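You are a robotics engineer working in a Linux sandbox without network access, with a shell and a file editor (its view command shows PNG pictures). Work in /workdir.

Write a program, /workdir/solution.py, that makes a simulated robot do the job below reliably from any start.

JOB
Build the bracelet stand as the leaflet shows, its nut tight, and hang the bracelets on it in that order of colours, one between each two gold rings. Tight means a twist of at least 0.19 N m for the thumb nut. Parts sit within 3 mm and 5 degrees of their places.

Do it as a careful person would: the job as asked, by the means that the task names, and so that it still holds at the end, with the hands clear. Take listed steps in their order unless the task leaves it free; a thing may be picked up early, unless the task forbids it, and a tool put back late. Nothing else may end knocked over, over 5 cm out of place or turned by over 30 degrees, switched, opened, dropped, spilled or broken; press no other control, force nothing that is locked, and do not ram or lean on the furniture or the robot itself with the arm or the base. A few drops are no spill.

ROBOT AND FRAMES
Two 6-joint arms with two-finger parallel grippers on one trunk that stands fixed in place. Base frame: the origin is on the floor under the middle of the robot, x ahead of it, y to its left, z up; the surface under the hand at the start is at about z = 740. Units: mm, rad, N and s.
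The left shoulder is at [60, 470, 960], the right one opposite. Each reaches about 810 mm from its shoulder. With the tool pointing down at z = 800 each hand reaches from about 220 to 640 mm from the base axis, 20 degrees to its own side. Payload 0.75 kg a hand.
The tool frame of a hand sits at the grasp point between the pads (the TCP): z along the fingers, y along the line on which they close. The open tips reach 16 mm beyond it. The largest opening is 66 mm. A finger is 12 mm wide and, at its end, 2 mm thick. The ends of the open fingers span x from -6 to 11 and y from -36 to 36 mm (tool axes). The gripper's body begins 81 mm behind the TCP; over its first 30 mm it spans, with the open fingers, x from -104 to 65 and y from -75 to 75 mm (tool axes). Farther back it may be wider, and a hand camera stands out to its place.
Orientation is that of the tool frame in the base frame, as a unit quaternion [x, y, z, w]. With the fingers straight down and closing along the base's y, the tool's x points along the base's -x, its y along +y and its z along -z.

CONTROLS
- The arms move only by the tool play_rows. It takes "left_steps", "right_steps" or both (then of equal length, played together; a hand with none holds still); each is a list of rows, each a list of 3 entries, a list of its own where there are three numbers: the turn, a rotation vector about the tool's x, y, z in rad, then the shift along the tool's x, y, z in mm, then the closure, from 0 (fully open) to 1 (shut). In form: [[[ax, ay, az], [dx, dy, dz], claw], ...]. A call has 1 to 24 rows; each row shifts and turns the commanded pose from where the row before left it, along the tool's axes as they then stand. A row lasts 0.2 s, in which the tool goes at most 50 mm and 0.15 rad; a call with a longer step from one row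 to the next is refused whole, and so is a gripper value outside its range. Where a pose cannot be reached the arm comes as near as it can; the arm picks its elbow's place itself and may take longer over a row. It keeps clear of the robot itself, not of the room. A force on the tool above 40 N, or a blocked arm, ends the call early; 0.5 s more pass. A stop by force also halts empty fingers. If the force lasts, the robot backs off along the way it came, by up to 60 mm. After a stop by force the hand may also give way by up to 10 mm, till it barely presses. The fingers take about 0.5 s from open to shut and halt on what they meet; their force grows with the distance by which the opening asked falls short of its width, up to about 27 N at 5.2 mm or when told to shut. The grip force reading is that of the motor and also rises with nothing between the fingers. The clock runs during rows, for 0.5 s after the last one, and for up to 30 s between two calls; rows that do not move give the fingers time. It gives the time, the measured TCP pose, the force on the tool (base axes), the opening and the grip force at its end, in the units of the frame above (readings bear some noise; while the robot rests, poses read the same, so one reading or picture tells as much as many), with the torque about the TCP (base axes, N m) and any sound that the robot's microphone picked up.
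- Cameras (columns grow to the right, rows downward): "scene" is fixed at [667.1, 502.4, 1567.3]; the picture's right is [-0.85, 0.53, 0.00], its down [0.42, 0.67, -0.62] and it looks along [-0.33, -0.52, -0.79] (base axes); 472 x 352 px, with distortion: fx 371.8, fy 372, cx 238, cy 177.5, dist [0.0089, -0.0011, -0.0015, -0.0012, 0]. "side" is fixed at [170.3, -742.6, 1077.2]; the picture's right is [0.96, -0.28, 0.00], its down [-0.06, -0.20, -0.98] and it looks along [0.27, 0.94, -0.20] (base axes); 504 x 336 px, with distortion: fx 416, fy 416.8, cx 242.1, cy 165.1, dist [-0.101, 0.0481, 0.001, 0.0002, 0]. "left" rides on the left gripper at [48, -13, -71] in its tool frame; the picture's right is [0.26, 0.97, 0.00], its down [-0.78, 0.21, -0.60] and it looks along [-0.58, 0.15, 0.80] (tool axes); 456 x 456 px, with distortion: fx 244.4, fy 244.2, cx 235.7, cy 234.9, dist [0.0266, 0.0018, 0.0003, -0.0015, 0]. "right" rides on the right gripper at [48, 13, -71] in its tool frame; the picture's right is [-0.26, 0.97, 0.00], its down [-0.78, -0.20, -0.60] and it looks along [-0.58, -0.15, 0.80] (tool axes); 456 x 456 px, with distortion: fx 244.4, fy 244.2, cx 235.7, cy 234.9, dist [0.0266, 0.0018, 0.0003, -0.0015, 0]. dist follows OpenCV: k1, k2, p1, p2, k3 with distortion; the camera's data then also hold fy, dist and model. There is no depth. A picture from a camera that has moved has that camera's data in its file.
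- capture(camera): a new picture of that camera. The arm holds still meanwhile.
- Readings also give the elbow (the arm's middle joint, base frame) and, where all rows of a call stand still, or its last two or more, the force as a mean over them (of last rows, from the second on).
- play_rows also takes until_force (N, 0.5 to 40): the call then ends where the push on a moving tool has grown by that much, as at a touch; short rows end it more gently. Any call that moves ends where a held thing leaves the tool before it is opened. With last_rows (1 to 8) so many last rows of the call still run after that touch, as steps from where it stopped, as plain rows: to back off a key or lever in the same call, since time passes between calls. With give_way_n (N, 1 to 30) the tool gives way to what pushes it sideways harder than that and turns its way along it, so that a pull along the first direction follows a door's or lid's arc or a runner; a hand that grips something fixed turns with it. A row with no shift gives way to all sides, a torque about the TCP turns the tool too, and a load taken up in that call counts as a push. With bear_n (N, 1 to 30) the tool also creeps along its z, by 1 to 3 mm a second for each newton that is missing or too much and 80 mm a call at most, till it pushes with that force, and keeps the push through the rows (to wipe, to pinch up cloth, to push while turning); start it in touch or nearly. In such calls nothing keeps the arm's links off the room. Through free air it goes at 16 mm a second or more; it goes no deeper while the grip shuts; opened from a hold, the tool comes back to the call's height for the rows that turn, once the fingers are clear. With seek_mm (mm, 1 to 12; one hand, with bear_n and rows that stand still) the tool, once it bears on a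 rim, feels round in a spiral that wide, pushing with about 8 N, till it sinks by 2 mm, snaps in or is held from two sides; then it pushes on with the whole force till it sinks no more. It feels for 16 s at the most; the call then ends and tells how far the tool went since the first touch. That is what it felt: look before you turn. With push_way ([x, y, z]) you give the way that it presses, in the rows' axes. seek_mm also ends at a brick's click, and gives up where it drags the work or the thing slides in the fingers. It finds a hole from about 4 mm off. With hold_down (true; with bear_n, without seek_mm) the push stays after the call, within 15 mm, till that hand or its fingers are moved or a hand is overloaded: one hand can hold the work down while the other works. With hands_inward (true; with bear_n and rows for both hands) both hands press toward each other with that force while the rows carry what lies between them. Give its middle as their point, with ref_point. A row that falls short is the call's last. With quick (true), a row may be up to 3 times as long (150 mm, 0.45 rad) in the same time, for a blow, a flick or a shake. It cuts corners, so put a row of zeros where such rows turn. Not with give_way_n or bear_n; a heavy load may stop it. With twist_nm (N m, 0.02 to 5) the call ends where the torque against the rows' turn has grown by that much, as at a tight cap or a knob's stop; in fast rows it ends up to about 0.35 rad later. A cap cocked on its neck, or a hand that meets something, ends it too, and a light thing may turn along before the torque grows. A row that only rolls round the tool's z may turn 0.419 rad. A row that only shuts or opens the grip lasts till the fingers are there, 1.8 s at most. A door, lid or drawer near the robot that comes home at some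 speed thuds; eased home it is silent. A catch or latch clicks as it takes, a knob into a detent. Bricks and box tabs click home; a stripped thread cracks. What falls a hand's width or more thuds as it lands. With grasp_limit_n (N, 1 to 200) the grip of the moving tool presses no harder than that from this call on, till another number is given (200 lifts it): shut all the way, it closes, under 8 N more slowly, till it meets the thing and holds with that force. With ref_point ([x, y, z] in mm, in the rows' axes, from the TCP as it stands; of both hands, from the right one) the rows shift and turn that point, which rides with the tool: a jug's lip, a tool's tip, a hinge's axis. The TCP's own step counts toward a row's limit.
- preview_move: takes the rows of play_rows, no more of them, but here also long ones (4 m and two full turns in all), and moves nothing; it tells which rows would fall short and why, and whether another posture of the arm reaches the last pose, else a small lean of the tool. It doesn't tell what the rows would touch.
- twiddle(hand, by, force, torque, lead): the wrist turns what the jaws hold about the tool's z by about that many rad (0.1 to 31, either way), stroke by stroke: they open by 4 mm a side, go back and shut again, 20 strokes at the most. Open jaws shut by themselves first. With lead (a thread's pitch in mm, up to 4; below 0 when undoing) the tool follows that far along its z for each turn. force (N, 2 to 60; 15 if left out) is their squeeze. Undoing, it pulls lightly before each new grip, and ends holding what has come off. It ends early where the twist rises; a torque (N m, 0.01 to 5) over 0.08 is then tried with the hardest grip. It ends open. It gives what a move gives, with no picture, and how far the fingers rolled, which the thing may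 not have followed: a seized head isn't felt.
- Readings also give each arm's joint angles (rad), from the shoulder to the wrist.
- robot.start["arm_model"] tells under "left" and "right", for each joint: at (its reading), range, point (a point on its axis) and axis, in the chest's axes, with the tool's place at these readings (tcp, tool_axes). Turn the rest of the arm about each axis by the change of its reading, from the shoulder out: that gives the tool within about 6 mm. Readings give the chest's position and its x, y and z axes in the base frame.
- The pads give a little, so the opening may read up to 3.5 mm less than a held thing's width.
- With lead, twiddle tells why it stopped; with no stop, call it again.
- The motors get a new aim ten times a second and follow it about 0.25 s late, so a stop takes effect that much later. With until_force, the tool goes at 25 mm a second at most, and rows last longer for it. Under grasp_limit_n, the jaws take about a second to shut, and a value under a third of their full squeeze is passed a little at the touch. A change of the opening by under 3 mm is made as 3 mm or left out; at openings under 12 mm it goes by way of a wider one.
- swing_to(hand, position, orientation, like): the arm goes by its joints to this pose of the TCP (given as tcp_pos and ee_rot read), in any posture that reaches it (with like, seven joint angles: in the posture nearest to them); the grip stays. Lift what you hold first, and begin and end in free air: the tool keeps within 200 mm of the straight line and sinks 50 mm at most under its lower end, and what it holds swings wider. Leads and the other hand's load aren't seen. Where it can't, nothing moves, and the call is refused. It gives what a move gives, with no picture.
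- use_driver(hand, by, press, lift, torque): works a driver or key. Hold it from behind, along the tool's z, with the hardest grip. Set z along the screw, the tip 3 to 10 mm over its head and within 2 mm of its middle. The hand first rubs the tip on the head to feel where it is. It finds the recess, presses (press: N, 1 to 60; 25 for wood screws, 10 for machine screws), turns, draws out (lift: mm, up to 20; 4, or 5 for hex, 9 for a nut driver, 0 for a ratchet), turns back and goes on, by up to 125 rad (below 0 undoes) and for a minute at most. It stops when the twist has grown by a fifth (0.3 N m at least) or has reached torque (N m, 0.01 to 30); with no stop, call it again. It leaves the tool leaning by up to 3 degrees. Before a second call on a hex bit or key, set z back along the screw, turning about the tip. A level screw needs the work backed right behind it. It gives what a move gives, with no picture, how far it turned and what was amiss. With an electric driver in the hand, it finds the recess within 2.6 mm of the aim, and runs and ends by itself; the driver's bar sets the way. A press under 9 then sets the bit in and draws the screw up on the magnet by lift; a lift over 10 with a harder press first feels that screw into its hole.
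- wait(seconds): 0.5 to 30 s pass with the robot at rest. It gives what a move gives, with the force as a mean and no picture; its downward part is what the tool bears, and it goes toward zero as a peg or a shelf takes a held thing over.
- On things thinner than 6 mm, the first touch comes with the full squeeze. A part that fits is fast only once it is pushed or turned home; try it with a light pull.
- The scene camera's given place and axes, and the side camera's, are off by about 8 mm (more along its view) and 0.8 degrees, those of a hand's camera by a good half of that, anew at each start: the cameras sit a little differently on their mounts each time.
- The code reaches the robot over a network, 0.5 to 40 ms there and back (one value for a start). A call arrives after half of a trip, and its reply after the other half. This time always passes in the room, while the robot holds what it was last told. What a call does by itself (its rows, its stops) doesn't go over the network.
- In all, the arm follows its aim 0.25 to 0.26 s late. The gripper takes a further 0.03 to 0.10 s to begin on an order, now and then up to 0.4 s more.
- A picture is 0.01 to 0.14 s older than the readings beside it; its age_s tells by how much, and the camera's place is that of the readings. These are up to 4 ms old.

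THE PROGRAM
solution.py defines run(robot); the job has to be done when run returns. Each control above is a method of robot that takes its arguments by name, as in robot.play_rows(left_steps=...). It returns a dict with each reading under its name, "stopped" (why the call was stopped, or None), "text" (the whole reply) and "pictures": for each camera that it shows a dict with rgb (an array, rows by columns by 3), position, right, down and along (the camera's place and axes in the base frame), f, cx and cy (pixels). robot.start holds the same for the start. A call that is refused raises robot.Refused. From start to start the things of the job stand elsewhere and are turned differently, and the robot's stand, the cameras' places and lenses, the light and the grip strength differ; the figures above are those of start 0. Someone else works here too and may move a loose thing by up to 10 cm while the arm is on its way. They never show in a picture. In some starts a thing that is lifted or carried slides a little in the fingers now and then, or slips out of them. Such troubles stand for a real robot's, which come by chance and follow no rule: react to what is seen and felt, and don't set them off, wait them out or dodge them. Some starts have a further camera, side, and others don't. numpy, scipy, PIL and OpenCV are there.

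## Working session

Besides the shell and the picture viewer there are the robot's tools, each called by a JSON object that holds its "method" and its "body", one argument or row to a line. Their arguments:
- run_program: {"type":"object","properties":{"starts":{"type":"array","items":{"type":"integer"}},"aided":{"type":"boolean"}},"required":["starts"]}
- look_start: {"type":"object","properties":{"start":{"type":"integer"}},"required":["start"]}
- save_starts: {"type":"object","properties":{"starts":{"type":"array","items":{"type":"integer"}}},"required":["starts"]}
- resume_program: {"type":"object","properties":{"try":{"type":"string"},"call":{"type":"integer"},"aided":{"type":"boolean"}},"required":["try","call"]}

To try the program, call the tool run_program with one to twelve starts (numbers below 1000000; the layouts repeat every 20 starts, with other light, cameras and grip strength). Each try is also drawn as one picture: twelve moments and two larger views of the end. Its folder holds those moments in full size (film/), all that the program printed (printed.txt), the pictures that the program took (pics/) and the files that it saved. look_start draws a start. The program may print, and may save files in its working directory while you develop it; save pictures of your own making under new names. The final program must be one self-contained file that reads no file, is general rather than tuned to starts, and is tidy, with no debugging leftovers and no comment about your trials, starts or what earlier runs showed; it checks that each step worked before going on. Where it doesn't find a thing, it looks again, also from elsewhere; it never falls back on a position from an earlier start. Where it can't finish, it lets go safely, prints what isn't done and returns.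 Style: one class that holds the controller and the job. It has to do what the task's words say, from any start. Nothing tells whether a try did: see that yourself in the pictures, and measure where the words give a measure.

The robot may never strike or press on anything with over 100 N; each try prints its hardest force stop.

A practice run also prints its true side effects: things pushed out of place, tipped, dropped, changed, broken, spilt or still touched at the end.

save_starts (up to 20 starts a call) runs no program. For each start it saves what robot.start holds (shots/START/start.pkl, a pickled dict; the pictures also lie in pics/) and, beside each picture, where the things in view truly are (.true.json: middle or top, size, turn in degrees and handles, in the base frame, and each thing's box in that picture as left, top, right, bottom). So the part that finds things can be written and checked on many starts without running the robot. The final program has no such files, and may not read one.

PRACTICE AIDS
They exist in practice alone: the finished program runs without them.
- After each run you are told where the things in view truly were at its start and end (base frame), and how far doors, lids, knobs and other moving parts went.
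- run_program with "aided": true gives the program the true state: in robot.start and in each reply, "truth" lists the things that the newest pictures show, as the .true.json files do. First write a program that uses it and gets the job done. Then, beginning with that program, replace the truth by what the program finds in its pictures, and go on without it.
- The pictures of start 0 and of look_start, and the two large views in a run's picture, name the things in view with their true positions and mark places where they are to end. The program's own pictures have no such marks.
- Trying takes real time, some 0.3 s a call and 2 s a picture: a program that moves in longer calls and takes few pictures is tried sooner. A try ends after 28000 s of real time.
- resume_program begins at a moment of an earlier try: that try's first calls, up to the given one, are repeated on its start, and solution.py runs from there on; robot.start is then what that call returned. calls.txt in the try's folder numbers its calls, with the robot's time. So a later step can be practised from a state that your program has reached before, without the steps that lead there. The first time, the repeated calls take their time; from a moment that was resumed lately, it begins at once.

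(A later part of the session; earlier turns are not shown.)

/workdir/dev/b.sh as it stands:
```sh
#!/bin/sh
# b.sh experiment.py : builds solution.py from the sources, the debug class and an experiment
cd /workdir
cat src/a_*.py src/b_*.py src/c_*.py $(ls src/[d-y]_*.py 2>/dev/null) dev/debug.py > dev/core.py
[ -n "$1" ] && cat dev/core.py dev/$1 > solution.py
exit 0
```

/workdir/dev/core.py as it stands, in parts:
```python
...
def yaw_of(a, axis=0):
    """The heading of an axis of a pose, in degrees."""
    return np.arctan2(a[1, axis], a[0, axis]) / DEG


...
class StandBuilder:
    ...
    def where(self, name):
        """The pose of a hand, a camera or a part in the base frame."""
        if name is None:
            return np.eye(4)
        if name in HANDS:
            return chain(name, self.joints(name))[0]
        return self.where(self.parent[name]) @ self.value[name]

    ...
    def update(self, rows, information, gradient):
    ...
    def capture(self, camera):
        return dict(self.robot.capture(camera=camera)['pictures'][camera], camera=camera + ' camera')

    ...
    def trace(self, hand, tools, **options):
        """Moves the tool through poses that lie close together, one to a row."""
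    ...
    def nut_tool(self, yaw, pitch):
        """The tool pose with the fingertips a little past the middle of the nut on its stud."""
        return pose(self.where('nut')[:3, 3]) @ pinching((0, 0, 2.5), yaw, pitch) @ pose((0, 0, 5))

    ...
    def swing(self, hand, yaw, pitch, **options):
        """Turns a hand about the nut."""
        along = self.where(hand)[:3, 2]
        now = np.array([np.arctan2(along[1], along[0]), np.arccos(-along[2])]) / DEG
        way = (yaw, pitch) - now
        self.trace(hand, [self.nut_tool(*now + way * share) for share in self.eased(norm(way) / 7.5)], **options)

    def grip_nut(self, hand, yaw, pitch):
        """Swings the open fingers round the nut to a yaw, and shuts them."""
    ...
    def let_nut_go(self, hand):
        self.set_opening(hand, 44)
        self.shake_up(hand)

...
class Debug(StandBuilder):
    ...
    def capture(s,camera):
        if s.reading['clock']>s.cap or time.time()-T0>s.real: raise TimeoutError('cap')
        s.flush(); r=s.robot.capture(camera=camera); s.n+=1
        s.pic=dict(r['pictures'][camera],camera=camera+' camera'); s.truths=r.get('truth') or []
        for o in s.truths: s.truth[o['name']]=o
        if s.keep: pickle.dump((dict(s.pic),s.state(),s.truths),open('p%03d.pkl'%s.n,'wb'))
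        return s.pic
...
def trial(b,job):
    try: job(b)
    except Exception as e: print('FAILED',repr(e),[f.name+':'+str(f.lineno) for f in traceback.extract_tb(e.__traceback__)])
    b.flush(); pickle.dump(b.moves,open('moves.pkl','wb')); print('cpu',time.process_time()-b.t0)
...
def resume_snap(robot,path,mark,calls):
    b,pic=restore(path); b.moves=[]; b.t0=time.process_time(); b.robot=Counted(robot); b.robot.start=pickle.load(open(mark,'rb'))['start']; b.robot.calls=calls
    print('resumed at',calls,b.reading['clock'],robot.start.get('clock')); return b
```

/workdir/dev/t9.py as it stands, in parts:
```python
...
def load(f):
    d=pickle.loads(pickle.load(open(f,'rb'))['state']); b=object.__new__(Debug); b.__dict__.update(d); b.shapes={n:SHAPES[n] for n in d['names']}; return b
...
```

View /workdir/v/a.png

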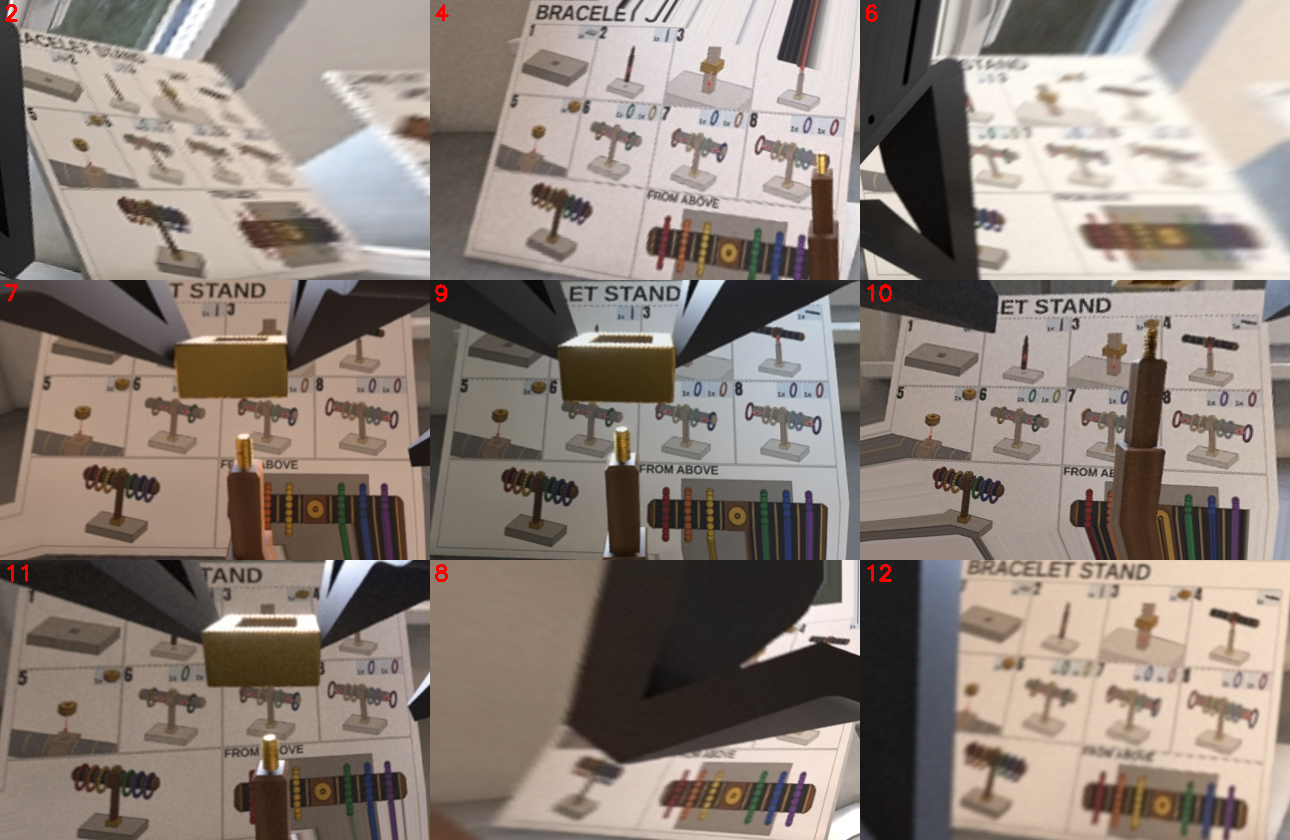

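```bash
cd /workdir; python - <<'E'
import json
for s in (0,1,2,3):
    t=json.load(open(f'shots/{s}/pics/000_scene.true.json'))['things']
    for o in t:
        if o['name'] in('thumb nut','square post','marble foot'): print(o)
E
cat runs/035_start4/printed.txt | head; grep -n -A30 '735.9\] stroke' runs/035_start4/log.txt | cut -c1-170; sed -n 440,470p runs/035_start4/calls.txt | cut -c1-120
```

```text
{'name': 'square post', 'centre': [538.0, -175.0, 846.0], 'size': [18.0, 18.0, 185.0], 'yaw': -90.0, 'tilt': 0, 'foot_top_z': [754.0, 939.0], 'box': [132, 131, 152, 177]}
{'name': 'thumb nut', 'centre': [535.0, 260.0, 760.0], 'size': [27.0, 26.0, 16.0], 'yaw': 90.0, 'tilt': 0, 'foot_top_z': [752.0, 768.0], 'box': [224, 303, 237, 317]}
{'name': 'marble foot', 'centre': [495.0, 35.0, 765.0], 'size': [160.0, 100.0, 26.0], 'yaw': -90.0, 'tilt': 0, 'foot_top_z': [752.0, 778.0], 'box': [165, 191, 231, 261]}
{'name': 'square post', 'centre': [638.0, -175.0, 846.0], 'size': [18.0, 18.0, 185.0], 'yaw': -90.0, 'tilt': 0, 'foot_top_z': [754.0, 939.0], 'box': [306, 227, 327, 277]}
{'name': 'thumb nut', 'centre': [631.0, 245.0, 760.0], 'size': [27.0, 26.0, 16.0], 'yaw': -30.0, 'tilt': 0, 'foot_top_z': [752.0, 768.0], 'box': [235, 133, 244, 143]}
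{'name': 'marble foot', 'centre': [595.0, 35.0, 765.0], 'size': [160.0, 100.0, 26.0], 'yaw': -90.0, 'tilt': 0, 'foot_top_z': [752.0, 778.0], 'box': [224, 168, 289, 237]}
{'name': 'square post', 'centre': [538.0, -175.0, 846.0], 'size': [18.0, 18.0, 185.0], 'yaw': -90.0, 'tilt': 0, 'foot_top_z': [754.0, 939.0], 'box': [112, 219, 139, 267]}
{'name': 'thumb nut', 'centre': [550.0, 249.0, 760.0], 'size': [27.0, 26.0, 16.0], 'yaw': 124.0, 'tilt': 0, 'foot_top_z': [752.0, 768.0], 'box': [332, 299, 348, 315]}
{'name': 'marble foot', 'centre': [495.0, 35.0, 765.0], 'size': [160.0, 100.0, 26.0], 'yaw': -90.0, 'tilt': 0, 'foot_top_z': [752.0, 778.0], 'box': [194, 233, 279, 294]}
{'name': 'square post', 'centre': [538.0, -175.0, 846.0], 'size': [18.0, 18.0, 185.0], 'yaw': -90.0, 'tilt': 0, 'foot_top_z': [754.0, 939.0], 'box': [211, 236, 226, 278]}
{'name': 'thumb nut', 'centre': [535.0, 260.0, 760.0], 'size': [27.0, 26.0, 16.0], 'yaw': 90.0, 'tilt': 0, 'foot_top_z': [752.0, 768.0], 'box': [361, 181, 373, 191]}
{'name': 'marble foot', 'centre': [495.0, 35.0, 765.0], 'size': [160.0, 100.0, 26.0], 'yaw': -90.0, 'tilt': 0, 'foot_top_z': [752.0, 778.0], 'box': [248, 183, 327, 248]}
cpu 140.67156470700002
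389:[ 735.9] stroke [-0.23, 0.2, 28.3] [-0.29, 0.01, 134.83, 0.01, -0.08, 1.12] 25.7 [0.09, -0.2, 0.12] True False
390-[ 743.5]   move l 24 [488.  28. 954.] e [-0.  2. -7. -2. -1.  6.] [ 0.2 -1.1  0.5] F [-5.9, 10.7, -1.6]
391-[ 743.5]   pic 184 right bar:0.54/106/5,5 post:0.86/17/0,0 nut:0.70/22/0,0
392-[ 743.5]   pic 185 left  board:0.85/52/0,0 foot:0.98/15/2,2 bar:0.56/146/4,4 nut:0.65/41/1,1
393-[ 745.7]   move l 4 [482.  30. 952.] e [ -2.  -7.  19.  -1.  -5. -11.] [-1.7  0.2 -1.5] F [7.2, -12.9, 0.8]
394-[ 745.7]   pic 186 left  board:0.77/55/1,1 foot:0.99/19/2,2 bar:0.61/156/1,1 post:0.94/15/1,1 nut:0.71/40/3,3
395-[ 747.5]   move l 3 [485.  30. 953.] e [ 2.  4. -4.  2.  1.  2.] [ 1.   0.5 -1. ] F [-5.3, 9.8, -1.5]
396-[ 747.5]   pic 187 left  board:0.78/50/1,1 foot:0.98/18/2,2 bar:0.58/149/1,1 nut:0.67/39/2,2
397-[ 755.4]   move l 24 [491.  42. 955.] e [  6. -16.  22.   6. -17. -33.] [2.1 5.4 0.7] F [-3.9, 2.0, -0.1]
398-[ 755.4] stroke [-0.62, 0.12, 28.06] [-1.53, 0.47, 134.88, -0.16, -0.52, 1.79] 25.4 [-0.02, -0.19, 0.39] True False
399-[ 763.0]   move l 24 [487.  30. 955.] e [ 1. -3.  1.  2.  2.  1.] [0.5 1.  1.5] F [-5.4, 10.8, -1.2]
400-[ 763.0]   pic 188 right bar:0.55/108/3,3 post:0.90/18/0,0 nut:0.72/18/1,1
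401-[ 763.0]   pic 189 left  board:0.86/54/0,0 bar:0.59/151/11,11 nut:0.68/39/2,2
402-[ 765.1]   move l 3 [486.  28. 953.] e [-2. -3.  8. -1. -2.  0.] [-1.5 -0.6 -0.7] F [-5.6, 10.5, -0.6]
403-[ 765.1]   pic 190 left  board:0.79/51/2,2 foot:0.97/18/7,7 bar:0.60/152/4,4 nut:0.73/42/5,5
404-[ 768.2]   TEXT stopped in row 3 (left hand): the torque grew by the amount asked; the commanded pose is now the measured one
405-[ 768.2] stroke [-0.33, 0.22, 27.8] [-0.48, -0.15, 134.73, 0.09, -0.13, 1.91] 25.1 [-0.13, -0.21, -0.06] True True
406-[ 770.8]   move l 2 [490.  28. 951.] e [  1.  19. -25.   8.   7.   4.] [ 2.  -0.5 -2.5] F [2.4, -6.3, 0.9]
407-[ 770.8]   pic 191 right bar:0.54/108/4,4 post:0.88/21/0,0 nut:0.71/19/1,1
408-[ 770.8]   pic 192 left  board:0.84/52/1,1 foot:0.98/16/4,4 bar:0.59/146/11,11 post:0.95/16/2,2 nut:0.69/42/2,2
409-[ 772.9]   move l 3 [486.  28. 958.] e [ -2.   3. -18.   6.  12.   7.] [-0.5 -0.5  4.8] F [7.3, -13.6, -0.2]
410-[ 772.9]   pic 193 left  board:0.80/50/2,2 bar:0.59/149/4,4 nut:0.67/40/3,3
411-[ 774.9]   move l 4 [486.  29. 956.] e [ -1. -10.  12.   4.  -3.  -7.] [-0.3  0.6  2.9] F [7.3, -13.9, -0.4]
412-[ 774.9]   pic 194 left  board:0.83/54/1,1 foot:0.98/16/6,6 bar:0.59/148/2,2 nut:0.67/40/2,2
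413-[ 776.6]   move l 3 [486.  28. 955.] e [-1. -5.  5.  2. -3. -3.] [-0.2 -0.3  1.7] F [-6.3, 9.9, -1.8]
414-[ 780.3]   move l 7 [483.  34. 955.] e [ -2. -14.  21.   1.  -3. -10.] [-3.4  2.1  0.9] F [5.5, -8.2, -0.6]
415-[ 780.3] SQUEEZE [0.06, 0.01, 0.04] [0.04, 0.06, 0.17] 25.7 21.1
416-[ 781.6]   pic 195 left  board:0.99/21/0,0 bar:0.57/136/0,0 nut:0.71/37/1,1
417-[ 781.6]   pic 196 right bar:0.55/110/4,4 post:0.93/21/0,0 nut:0.90/8/1,1
418-[ 781.6] ASKEW [-0.23, 0.11, 134.39, -0.02, -0.02, 0.78]
419-[ 784.7]   move l 9 [445.  42. 979.] e [ -3. -17.  33.   2. -10. -14.] [-4.8  3.5 -2.3] F [4.3, -6.5, -0.8]
440 749.1 s play_rows
441 754.5 s play_rows
442 755.4 s play_rows
443 756.7 s play_rows
444 762.1 s play_rows
445 763.0 s play_rows
446 763.0 s capture
447 763.3 s capture
448 765.1 s play_rows
449 765.1 s capture
450 766.7 s play_rows
451 768.2 s play_rows
452 769.5 s play_rows
453 770.8 s play_rows
454 770.8 s capture
455 771.1 s capture
456 772.9 s play_rows
457 773.0 s capture
458 774.9 s play_rows
459 774.9 s capture
460 776.6 s play_rows
461 778.0 s play_rows
462 780.3 s play_rows
463 781.6 s play_rows
464 781.6 s capture
465 781.8 s capture
466 784.7 s play_rows
467 791.7 s play_rows
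468 792.8 s play_rows
469 794.1 s play_rows
470 799.6 s play_rows
```

```bash
cd /workdir; grep STROKE runs/035_start4/log.txt; grep capture runs/035_start4/calls.txt | sed -n 184p; cat > dev/x_t.py <<'E'
def run(robot):
    call=int([l for l in open('/workdir/runs/035_start4/calls.txt') if 'capture' in l][183].split()[0])
    b=resume_snap(robot,'/workdir/runs/035_start4/p184.pkl','/workdir/runs/035_start4/nut4.mark',call); b.keep=False; b.cap=1e9; b.real=1e9
    hand,first,last,pitch=[l for l in open('/workdir/runs/035_start4/log.txt') if 'STROKE' in l][0].split()[-4:]; first,last,pitch=int(first),int(last),int(pitch)
    def log(tag):
        r=robot.wait(seconds=0.6); c=robot.capture(camera='scene'); T={o['name']:o for o in c['truth']}
        c=robot.capture(camera='right') if 'thumb nut' not in T else c; T.update({o['name']:o for o in c['truth']})
        F=np.array(r[hand+'_force']); M=np.array(r[hand+'_moment']); arm=(b.where(hand)[:3,3]-b.where('nut')[:3,3])/1000
        print(tag,'yaw %.1f'%yaw_of(b.where(hand),2),'true',[T.get(n,{}).get('yaw') for n in('thumb nut','velvet bar','square post','marble foot')],'Mz %.2f axis %.2f'%(M[2],(M+np.cross(arm,F))[2]),'F',F.round().astype(int),'w',r[hand+'_gripper_width'],r[hand+'_finger_force'])
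    def job(b):
        for rep,ys in enumerate([list(range(first-30,last+45,-30))+list(range(last+40,last-1,-8)),range(first-5,first-51,-5)]):
            b.grip_nut(hand,first,pitch); log('grip')
            for y in ys: b.swing(hand,y,pitch,free=False); log('  to %d'%y)
            b.let_nut_go(hand); log('open')
        for nm in (0.2,0.3):
            b.grip_nut(hand,first,pitch); log('grip')
            try: b.trace(hand,[b.nut_tool(first-2*k,pitch) for k in range(1,21)],free=False,twist_nm=nm)
            except Mishap as e: print(nm,[l for l in b.reading['text'].split('\n') if 'stopped' in l])
            log('  slow'); b.let_nut_go(hand); log('open')
        y0=first-60
        b.grip_nut(hand,y0,pitch); log('grip')
        for y in range(y0+4,y0+45,4): b.swing(hand,y,pitch,free=False); log('  back %d'%y)
        b.let_nut_go(hand); log('open')
    trial(b,job)
E
sh dev/b.sh x_t.py
```

```text
[ 381.5] STROKE left 25 -90 50
434 743.5 s capture
```

{"method": "resume_program", "body": {
  "try": "035_start4",
  "call": 434,
  "aided": true
}}

```text
start 4: the program ran to its end; ended at 875 s after 145 calls; force stops 0; side effects: none; picture: runs/036_start4/film.png
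truly, at the start (base frame, mm): square post middle [538.0, -175.0, 846.0], turned -90.0 degrees; square sleeve middle [600.0, 329.0, 748.0], turned -50.0 degrees; velvet bar middle [330.0, 35.0, 780.0], turned -90.0 degrees; bead bracelet middle [427.0, 230.0, 792.0], turned -178.0 degrees; bead bracelet middle [427.0, -210.0, 792.0], turned -178.0 degrees; bead bracelet middle [427.0, -110.0, 792.0], turned -178.0 degrees; bead bracelet middle [427.0, 280.0, 792.0], turned -178.0 degrees; bead bracelet middle [427.0, 180.0, 792.0], turned -178.0 degrees; bead bracelet middle [427.0, -160.0, 792.0], turned -178.0 degrees; thumb nut middle [527.0, 241.0, 760.0], turned -166.0 degrees; bracelet board middle [435.0, 35.0, 761.0], turned -90.0 degrees; marble foot middle [495.0, 35.0, 765.0], turned -90.0 degrees; bracelet stand leaflet middle [733.0, 8.0, 873.0], turned -101.0 degrees; polish bottle middle [545.0, -610.0, 781.0], turned -90.0 degrees
truly, at the end (base frame, mm): square post middle [495.0, 35.0, 850.0], turned -89.0 degrees; square sleeve middle [495.0, 35.0, 786.0], turned 1.0 degrees; velvet bar middle [495.0, 35.0, 913.0], turned -87.0 degrees; bead bracelet middle [427.0, 231.0, 792.0], turned -90.0 degrees; bead bracelet middle [427.0, -209.0, 792.0], turned -90.0 degrees; bead bracelet middle [427.0, -109.0, 792.0], turned -90.0 degrees; bead bracelet middle [427.0, 281.0, 792.0], turned -90.0 degrees; bead bracelet middle [427.0, 181.0, 792.0], turned -90.0 degrees; bead bracelet middle [427.0, -159.0, 792.0], turned -90.0 degrees; thumb nut middle [495.0, 35.0, 941.0], turned -148.0 degrees; marble foot middle [495.0, 35.0, 765.0], turned -90.0 degrees; bracelet board middle [435.0, 35.0, 761.0], turned -90.0 degrees; bracelet stand leaflet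 middle [733.0, 8.0, 873.0], turned -101.0 degrees
 axis 0.26 F [ 5 -8  0] w 25.4 21.2
  to -10 yaw -9.7 true [-149.0, -90.0, -92.0, -90.0] Mz 0.26 axis 0.28 F [ 6 -7  0] w 25.4 21.2
  to -15 yaw -15.3 true [-152.0, -90.0, -92.0, -90.0] Mz 0.40 axis 0.44 F [ 5 -8  0] w 25.4 21.2
  to -20 yaw -19.6 true [-154.0, -90.0, -92.0, -90.0] Mz 0.29 axis 0.34 F [ 5 -8 -2] w 25.7 20.5
  to -25 yaw -24.7 true [-154.0, -90.0, -92.0, -90.0] Mz 0.29 axis 0.32 F [ 4 -7  0] w 26.1 20.6
open yaw -25.3 true [-152.0, -89.0, -90.0, -90.0] Mz 0.04 axis 0.07 F [ 4 -6 -2] w 43.9 0.1
grip yaw 25.1 true [-152.0, -88.0, -90.0, -90.0] Mz -0.08 axis -0.14 F [-6 11  0] w 25.1 20.9
0.2 ['stopped in row 3 (left hand): the torque grew by the amount asked; the commanded pose is now the measured one']
  slow yaw 21.3 true [-154.0, -90.0, -92.0, -90.0] Mz -0.05 axis -0.09 F [-5  9 -2] w 25.1 21.0
open yaw 21.4 true [-153.0, -89.0, -91.0, -90.0] Mz -0.10 axis -0.13 F [-3  7  0] w 44.2 0.1
grip yaw 25.1 true [-153.0, -89.0, -91.0, -90.0] Mz -0.04 axis -0.03 F [ 2 -2  0] w 25.1 20.6
  slow yaw -14.9 true [-155.0, -91.0, -93.0, -90.0] Mz 0.35 axis 0.38 F [ 5 -7  0] w 25.1 21.1
open yaw -14.9 true [-153.0, -88.0, -90.0, -90.0] Mz 0.09 axis 0.12 F [ 4 -7 -1] w 44.2 0.1
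grip yaw -35.2 true [-153.0, -88.0, -90.0, -90.0] Mz 0.05 axis 0.04 F [-2  3  2] w 25.7 20.7
  back -31 yaw -31.2 true [-150.0, -86.0, -88.0, -90.0] Mz -0.22 axis -0.24 F [-3  5 -1] w 25.7 21.5
  back -27 yaw -27.2 true [-150.0, -86.0, -88.0, -90.0] Mz -0.26 axis -0.28 F [-3  5  0] w 26.1 21.0
  back -23 yaw -23.3 true [-149.0, -86.0, -88.0, -90.0] Mz -0.23 axis -0.25 F [-4  6  1] w 26.1 21.5
  back -19 yaw -19.2 true [-149.0, -86.0, -88.0, -90.0] Mz -0.12 axis -0.13 F [-1  2  0] w 26.1 21.2
  back -15 yaw -15.3 true [-149.0, -86.0, -88.0, -90.0] Mz -0.17 axis -0.19 F [-3  5  1] w 25.7 21.1
  back -11 yaw -11.2 true [-150.0, -87.0, -89.0, -90.0] Mz -0.11 axis -0.14 F [-4  6  0] w 25.4 20.8
  back -7 yaw -7.4 true [-149.0, -86.0, -88.0, -90.0] Mz -0.20 axis -0.22 F [-3  6  0] w 25.1 21.3
  back -3 yaw -3.4 true [-148.0, -86.0, -88.0, -90.0] Mz -0.32 axis -0.35 F [-3  6  0] w 25.1 20.7
  back 1 yaw 0.4 true [-147.0, -85.0, -87.0, -90.0] Mz -0.40 axis -0.43 F [-3  6  0] w 25.1 21.6
  back 5 yaw 5.0 true [-147.0, -86.0, -87.0, -90.0] Mz -0.32 axis -0.34 F [-2  5  1] w 25.4 20.8
  back 9 yaw 8.5 true [-146.0, -86.0, -88.0, -90.0] Mz -0.28 axis -0.30 F [-3  8  0] w 25.7 20.8
open yaw 8.5 true [-148.0, -87.0, -89.0, -90.0] Mz -0.10 axis -0.14 F [-5  8  0] w 43.6 0.0
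cpu 3.5905764879999995
```

```bash
cd /workdir; head -32 runs/036_start4/printed.txt
```

```text
resumed at 434 743.5 743.5
grip yaw 25.0 true [-27.0, -87.0, -90.0, -90.0] Mz 0.11 axis 0.20 F [  8 -14   0] w 26.1 20.7
  to -5 yaw -5.2 true [-57.0, -88.0, -90.0, -90.0] Mz 0.17 axis 0.22 F [ 6 -8  0] w 26.1 21.2
  to -35 yaw -34.8 true [-86.0, -88.0, -90.0, -90.0] Mz 0.06 axis 0.06 F [ 4 -5  0] w 26.1 20.5
  to -50 yaw -49.0 true [-100.0, -88.0, -90.0, -90.0] Mz 0.04 axis 0.04 F [-1  1  0] w 26.1 20.4
  to -58 yaw -56.7 true [-103.0, -88.0, -91.0, -90.0] Mz 0.14 axis 0.16 F [-4  3  1] w 25.7 20.6
  to -66 yaw -64.8 true [-103.0, -88.0, -90.0, -90.0] Mz 0.10 axis 0.14 F [-5  4  0] w 25.1 19.1
  to -74 yaw -72.6 true [-108.0, -88.0, -91.0, -90.0] Mz 0.23 axis 0.27 F [-4  2  1] w 25.1 19.5
  to -82 yaw -81.0 true [-113.0, -89.0, -91.0, -90.0] Mz 0.29 axis 0.35 F [-6  3  0] w 25.1 18.8
  to -90 yaw -88.7 true [-117.0, -89.0, -92.0, -90.0] Mz 0.29 axis 0.34 F [-5  2  0] w 25.7 19.8
open yaw -89.2 true [-115.0, -88.0, -90.0, -90.0] Mz 0.10 axis 0.15 F [-6  4  0] w 43.6 0.1
grip yaw 25.3 true [-114.0, -87.0, -89.0, -90.0] Mz -0.10 axis -0.17 F [-6 11 -1] w 25.4 21.2
  to 20 yaw 20.1 true [-119.0, -90.0, -92.0, -90.0] Mz 0.13 axis 0.19 F [  7 -10  -1] w 25.4 20.6
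  to 15 yaw 15.4 true [-124.0, -90.0, -92.0, -90.0] Mz 0.25 axis 0.32 F [  6 -12  -1] w 25.4 21.0
  to 10 yaw 10.5 true [-129.0, -90.0, -92.0, -90.0] Mz 0.23 axis 0.30 F [  6 -11   0] w 25.4 21.1
  to 5 yaw 5.4 true [-134.0, -90.0, -92.0, -90.0] Mz 0.26 axis 0.31 F [  6 -10  -1] w 25.4 20.9
  to 0 yaw 0.4 true [-139.0, -90.0, -92.0, -90.0] Mz 0.29 axis 0.35 F [  6 -10   1] w 25.4 21.4
  to -5 yaw -4.7 true [-144.0, -90.0, -92.0, -90.0] Mz 0.21 axis 0.26 F [ 5 -8  0] w 25.4 21.2
  to -10 yaw -9.7 true [-149.0, -90.0, -92.0, -90.0] Mz 0.26 axis 0.28 F [ 6 -7  0] w 25.4 21.2
  to -15 yaw -15.3 true [-152.0, -90.0, -92.0, -90.0] Mz 0.40 axis 0.44 F [ 5 -8  0] w 25.4 21.2
  to -20 yaw -19.6 true [-154.0, -90.0, -92.0, -90.0] Mz 0.29 axis 0.34 F [ 5 -8 -2] w 25.7 20.5
  to -25 yaw -24.7 true [-154.0, -90.0, -92.0, -90.0] Mz 0.29 axis 0.32 F [ 4 -7  0] w 26.1 20.6
open yaw -25.3 true [-152.0, -89.0, -90.0, -90.0] Mz 0.04 axis 0.07 F [ 4 -6 -2] w 43.9 0.1
grip yaw 25.1 true [-152.0, -88.0, -90.0, -90.0] Mz -0.08 axis -0.14 F [-6 11  0] w 25.1 20.9
0.2 ['stopped in row 3 (left hand): the torque grew by the amount asked; the commanded pose is now the measured one']
  slow yaw 21.3 true [-154.0, -90.0, -92.0, -90.0] Mz -0.05 axis -0.09 F [-5  9 -2] w 25.1 21.0
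open yaw 21.4 true [-153.0, -89.0, -91.0, -90.0] Mz -0.10 axis -0.13 F [-3  7  0] w 44.2 0.1
grip yaw 25.1 true [-153.0, -89.0, -91.0, -90.0] Mz -0.04 axis -0.03 F [ 2 -2  0] w 25.1 20.6
  slow yaw -14.9 true [-155.0, -91.0, -93.0, -90.0] Mz 0.35 axis 0.38 F [ 5 -7  0] w 25.1 21.1
open yaw -14.9 true [-153.0, -88.0, -90.0, -90.0] Mz 0.09 axis 0.12 F [ 4 -7 -1] w 44.2 0.1
grip yaw -35.2 true [-153.0, -88.0, -90.0, -90.0] Mz 0.05 axis 0.04 F [-2  3  2] w 25.7 20.7
  back -31 yaw -31.2 true [-150.0, -86.0, -88.0, -90.0] Mz -0.22 axis -0.24 F [-3  5 -1] w 25.7 21.5
```

```bash
cd /workdir; for s in 2 4 5 6 7 9 10 11 13 14; do echo "== $s  torque stops: $(grep -c 'TEXT.*torque grew' runs/035_start$s/log.txt)"; grep -e 'SEAT bar' -e 'LEFT bar' -e 'LEFT post' -e ASKEW -e CHECK runs/035_start$s/log.txt | cut -c1-75 | sed 's/^\[[ 0-9.]*\]//'; grep stroke runs/035_start$s/log.txt | sed 's/.*, \([-0-9.]*\)\] [0-9.]* \[.*/\1/' | tr '\n' ' '; echo;  grep HUNG runs/035_start$s/log.txt | sed 's/.*, \([-0-9.]*\)\]$/\1/' | tr '\n' ' '; echo; done
```

```text
== 2  torque stops: 0
 LEFT post [-0.24, 0.05, -21.08, -0.01, 0.01, 0.18]
 SEAT bar [0.54, 0.44, 166.38, -1.16, -0.93, 0.07]
 SEAT bar [0.86, 0.48, 166.13, -1.15, -1.21, 0.09]
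 SEAT bar [1.27, 0.4, 165.81, -1.19, -2.03, 0.15]
 SEAT bar [1.52, 0.38, 165.65, -1.12, -2.04, 0.05]
 LEFT bar [-0.06, 0.25, 157.24, -0.2, 0.48, -0.39]
 ASKEW [-1.98, -0.42, 134.54, 0.17, -0.52, -2.42]
 ASKEW [-2.01, -0.66, 134.53, 0.07, -0.46, -0.73]
 ASKEW [-2.21, -0.62, 134.55, 0.01, -0.63, -1.32]
 ASKEW [-2.14, -0.64, 134.6, 0.04, -0.59, -0.84]
 ASKEW [-1.93, -0.68, 134.65, 0.04, -0.4, -0.9]
 CHECK [-0.65, 0.22, 134.94, 0.03, -0.36, -0.52] [array([-0.3,  0.1
-0.71 -0.76 -0.95 -0.32 -0.55 -0.26 -0.54 -0.7 -0.19 -0.19 -0.03 -0.57 -0.34 -0.66 -0.9 -0.5 -2.06 -1.54 -1.99 -1.67 
-1.79 -0.02 -1.09 1.49 -1.92 0.77 
== 4  torque stops: 1
 LEFT post [-0.25, -0.11, -20.76, -0.11, -0.01, -0.05]
 SEAT bar [0.04, 0.14, 155.86, -0.33, -0.54, -0.31]
 LEFT bar [0.15, 0.33, 156.41, -0.3, -0.17, -0.09]
 ASKEW [-0.23, 0.11, 134.39, -0.02, -0.02, 0.78]
 CHECK [-0.46, 0.08, 134.99, 0.04, -0.25, 0.77] [array([-0.2,  0.2,
-0.65 0.26 0.35 0.22 1.8 0.52 0.66 0.33 0.51 0.48 0.31 1.73 2.04 1.44 1.66 1.69 1.71 1.12 1.79 1.91 
-0.09 0.82 -0.55 1.77 -0.61 2.29 
== 5  torque stops: 1
 LEFT post [-0.24, 0.04, -20.27, -0.01, -0.14, 0.07]
 SEAT bar [-0.09, -0.44, 159.93, 0.21, -0.69, 0.02]
 SEAT bar [-0.03, -0.15, 156.15, -0.48, -0.32, 0.56]
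 LEFT bar [0.12, -0.13, 155.91, -0.03, -0.29, 0.49]
 ASKEW [0.08, 0.14, 135.02, 0.03, 0.11, -0.19]
 CHECK [-0.15, 0.3, 134.94, -0.01, -0.09, 0.09] [array([-0.3,  0.3,
-0.75 -0.42 -0.57 -0.49 0.25 0.01 -0.88 -0.63 -0.63 -1.11 -0.66 -0.55 -0.51 -1.04 -0.14 -1.0 -0.65 -1.2 -0.38 -0.61 -0.46 -0.21 -0.58 0.9 
-1.13 0.39 -1.39 0.83 -1.22 1.28 
== 6  torque stops: 1
 LEFT post [0.08, 0.29, -21.04, 0.06, 0.25, -0.55]
 SEAT bar [-1.04, -0.16, 156.95, 0.18, 0.22, -0.05]
 LEFT bar [-0.27, -0.08, 155.48, -0.11, 0.27, -0.33]
 ASKEW [0.44, 0.19, 134.82, -0.05, 0.2, -2.52]
 ASKEW [0.8, 0.28, 134.83, -0.02, 0.37, -0.33]
 CHECK [-0.36, 0.64, 134.98, -0.19, -0.22, -0.73] [array([-0.3,  0.
-0.64 -0.36 -0.35 -0.98 -0.75 -0.78 -0.6 -0.71 -0.73 -0.36 -0.54 -0.79 -0.71 -0.91 -0.81 1.66 1.92 1.36 -0.82 
-1.18 -0.53 -1.59 -0.01 -0.9 -0.2 
== 7  torque stops: 1
 LEFT post [-0.44, 0.57, -20.24, -0.11, -0.21, -0.3]
 SEAT bar [-0.4, 0.36, 156.55, -0.79, -0.24, -0.24]
 LEFT bar [-0.47, 0.27, 155.68, -0.31, 0.39, -0.46]
 ASKEW [-2.07, -0.06, 134.51, 0.06, -0.67, 2.05]
 ASKEW [-0.99, 0.05, 134.56, 0.03, -0.19, -0.04]
 CHECK [-0.8, 0.38, 135.03, -0.03, -0.19, 1.76] [array([-0.3,  0.9,
0.25 0.21 0.02 0.2 0.19 0.11 0.07 0.09 0.18 0.2 0.1 0.08 0.16 0.11 1.25 1.25 1.26 1.25 1.38 0.78 0.12 
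0.78 1.25 0.36 1.99 0.36 2.81 
== 9  torque stops: 1
 LEFT post [-0.28, -0.34, -20.83, 0.29, 0.02, -0.17]
 SEAT bar [0.46, 0.05, 160.89, -0.86, -0.62, -0.28]
 SEAT bar [0.36, 0.04, 161.03, -0.84, -0.74, -0.11]
 SEAT bar [0.33, 0.01, 160.61, -0.81, -0.78, -0.0]
 SEAT bar [0.29, 0.02, 160.47, -0.8, -0.86, -0.07]
 LEFT bar [-0.07, 0.13, 155.94, 0.06, 0.0, -0.42]
 ASKEW [0.32, -0.26, 134.85, 0.08, 0.13, -1.11]
 CHECK [-0.32, 0.4, 135.03, -0.07, -0.21, -1.18] [array([ 0.5,  0.3
-0.4 -0.41 -0.47 -0.58 -0.69 -0.96 -0.81 -0.58 -0.58 -0.54 -0.91 -0.62 -0.52 -0.39 -0.52 -0.84 -0.51 -0.02 -0.65 -0.67 
-1.45 -0.49 -2.32 -0.22 -2.26 0.38 
== 10  torque stops: 1
 LEFT post [-0.37, 0.21, -21.25, 0.03, 0.02, 0.04]
 SEAT bar [6.46, 0.01, 155.6, -0.93, 0.94, 1.31]
 LEFT bar [0.68, -0.05, 155.67, 0.13, 0.67, 0.62]
 ASKEW [-0.26, 0.14, 134.69, -0.02, 0.04, 0.03]
 CHECK [-0.18, 0.4, 135.25, -0.06, -0.09, -0.06] [array([-0.5,  0.8
-0.37 -0.59 -0.54 -0.43 -0.27 -0.41 -0.47 -0.35 -0.09 -0.26 -0.28 -0.56 -0.27 -0.22 -0.47 -0.35 -0.66 -1.02 -0.89 -0.24 
-1.18 0.68 -1.64 0.95 0.19 0.8 
== 11  torque stops: 1
 LEFT post [-0.08, 0.2, -21.15, 0.11, -0.03, -0.16]
 SEAT bar [0.71, -1.33, 162.57, -0.51, -0.99, -0.06]
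 SEAT bar [-0.44, 1.2, 155.91, -0.51, -0.72, 0.07]
 LEFT bar [-0.3, 0.64, 155.54, -0.43, -0.44, -0.29]
 ASKEW [-0.4, 0.14, 135.15, -0.0, -0.02, 0.34]
 CHECK [-0.43, -0.19, 134.93, 0.08, -0.26, 0.63] [array([ 0.5, -0.3
-0.67 -0.94 -0.36 -0.18 -0.17 -0.43 -0.16 -0.22 -0.13 0.11 -0.12 0.09 -0.51 -0.54 -0.05 0.12 1.8 1.06 1.02 1.65 
-0.56 0.39 -1.13 1.41 -1.47 1.75 
== 13  torque stops: 1
 LEFT post [-0.49, 0.19, -20.4, -0.07, 0.01, 0.24]
 SEAT bar [-0.17, 0.17, 156.03, -0.42, -0.05, -0.29]
 LEFT bar [0.16, 0.08, 155.72, -0.21, 0.23, -0.42]
 ASKEW [-0.54, 0.25, 135.11, -0.06, -0.08, 1.96]
 CHECK [-0.62, -0.28, 135.22, 0.11, -0.25, 1.7] [array([ 0.6, -1.1,
-0.63 0.66 -0.48 0.12 0.04 0.59 0.43 1.26 1.76 1.7 1.88 1.33 1.91 1.61 1.6 1.79 1.71 1.74 1.39 1.78 
1.05 2.24 0.81 2.72 0.15 1.85 
== 14  torque stops: 1
 LEFT post [0.23, 0.07, -20.07, 0.14, 0.14, 0.02]
 SEAT bar [-0.04, 0.27, 156.21, -0.62, -0.37, 0.28]
 LEFT bar [0.22, 0.11, 155.82, 0.02, 0.08, 0.09]
 ASKEW [0.21, 0.23, 135.26, -0.06, 0.17, 2.21]
 CHECK [-0.11, -0.17, 134.93, 0.02, -0.21, 2.04] [array([-0.3, -0.6
-0.75 -1.0 -0.86 -0.73 -0.9 -0.67 -0.91 -0.34 -0.3 -0.16 -0.27 -0.36 -0.23 -0.11 0.02 0.6 0.33 1.66 2.83 
1.08 2.64 0.67 3.15 0.13 3.6 
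```

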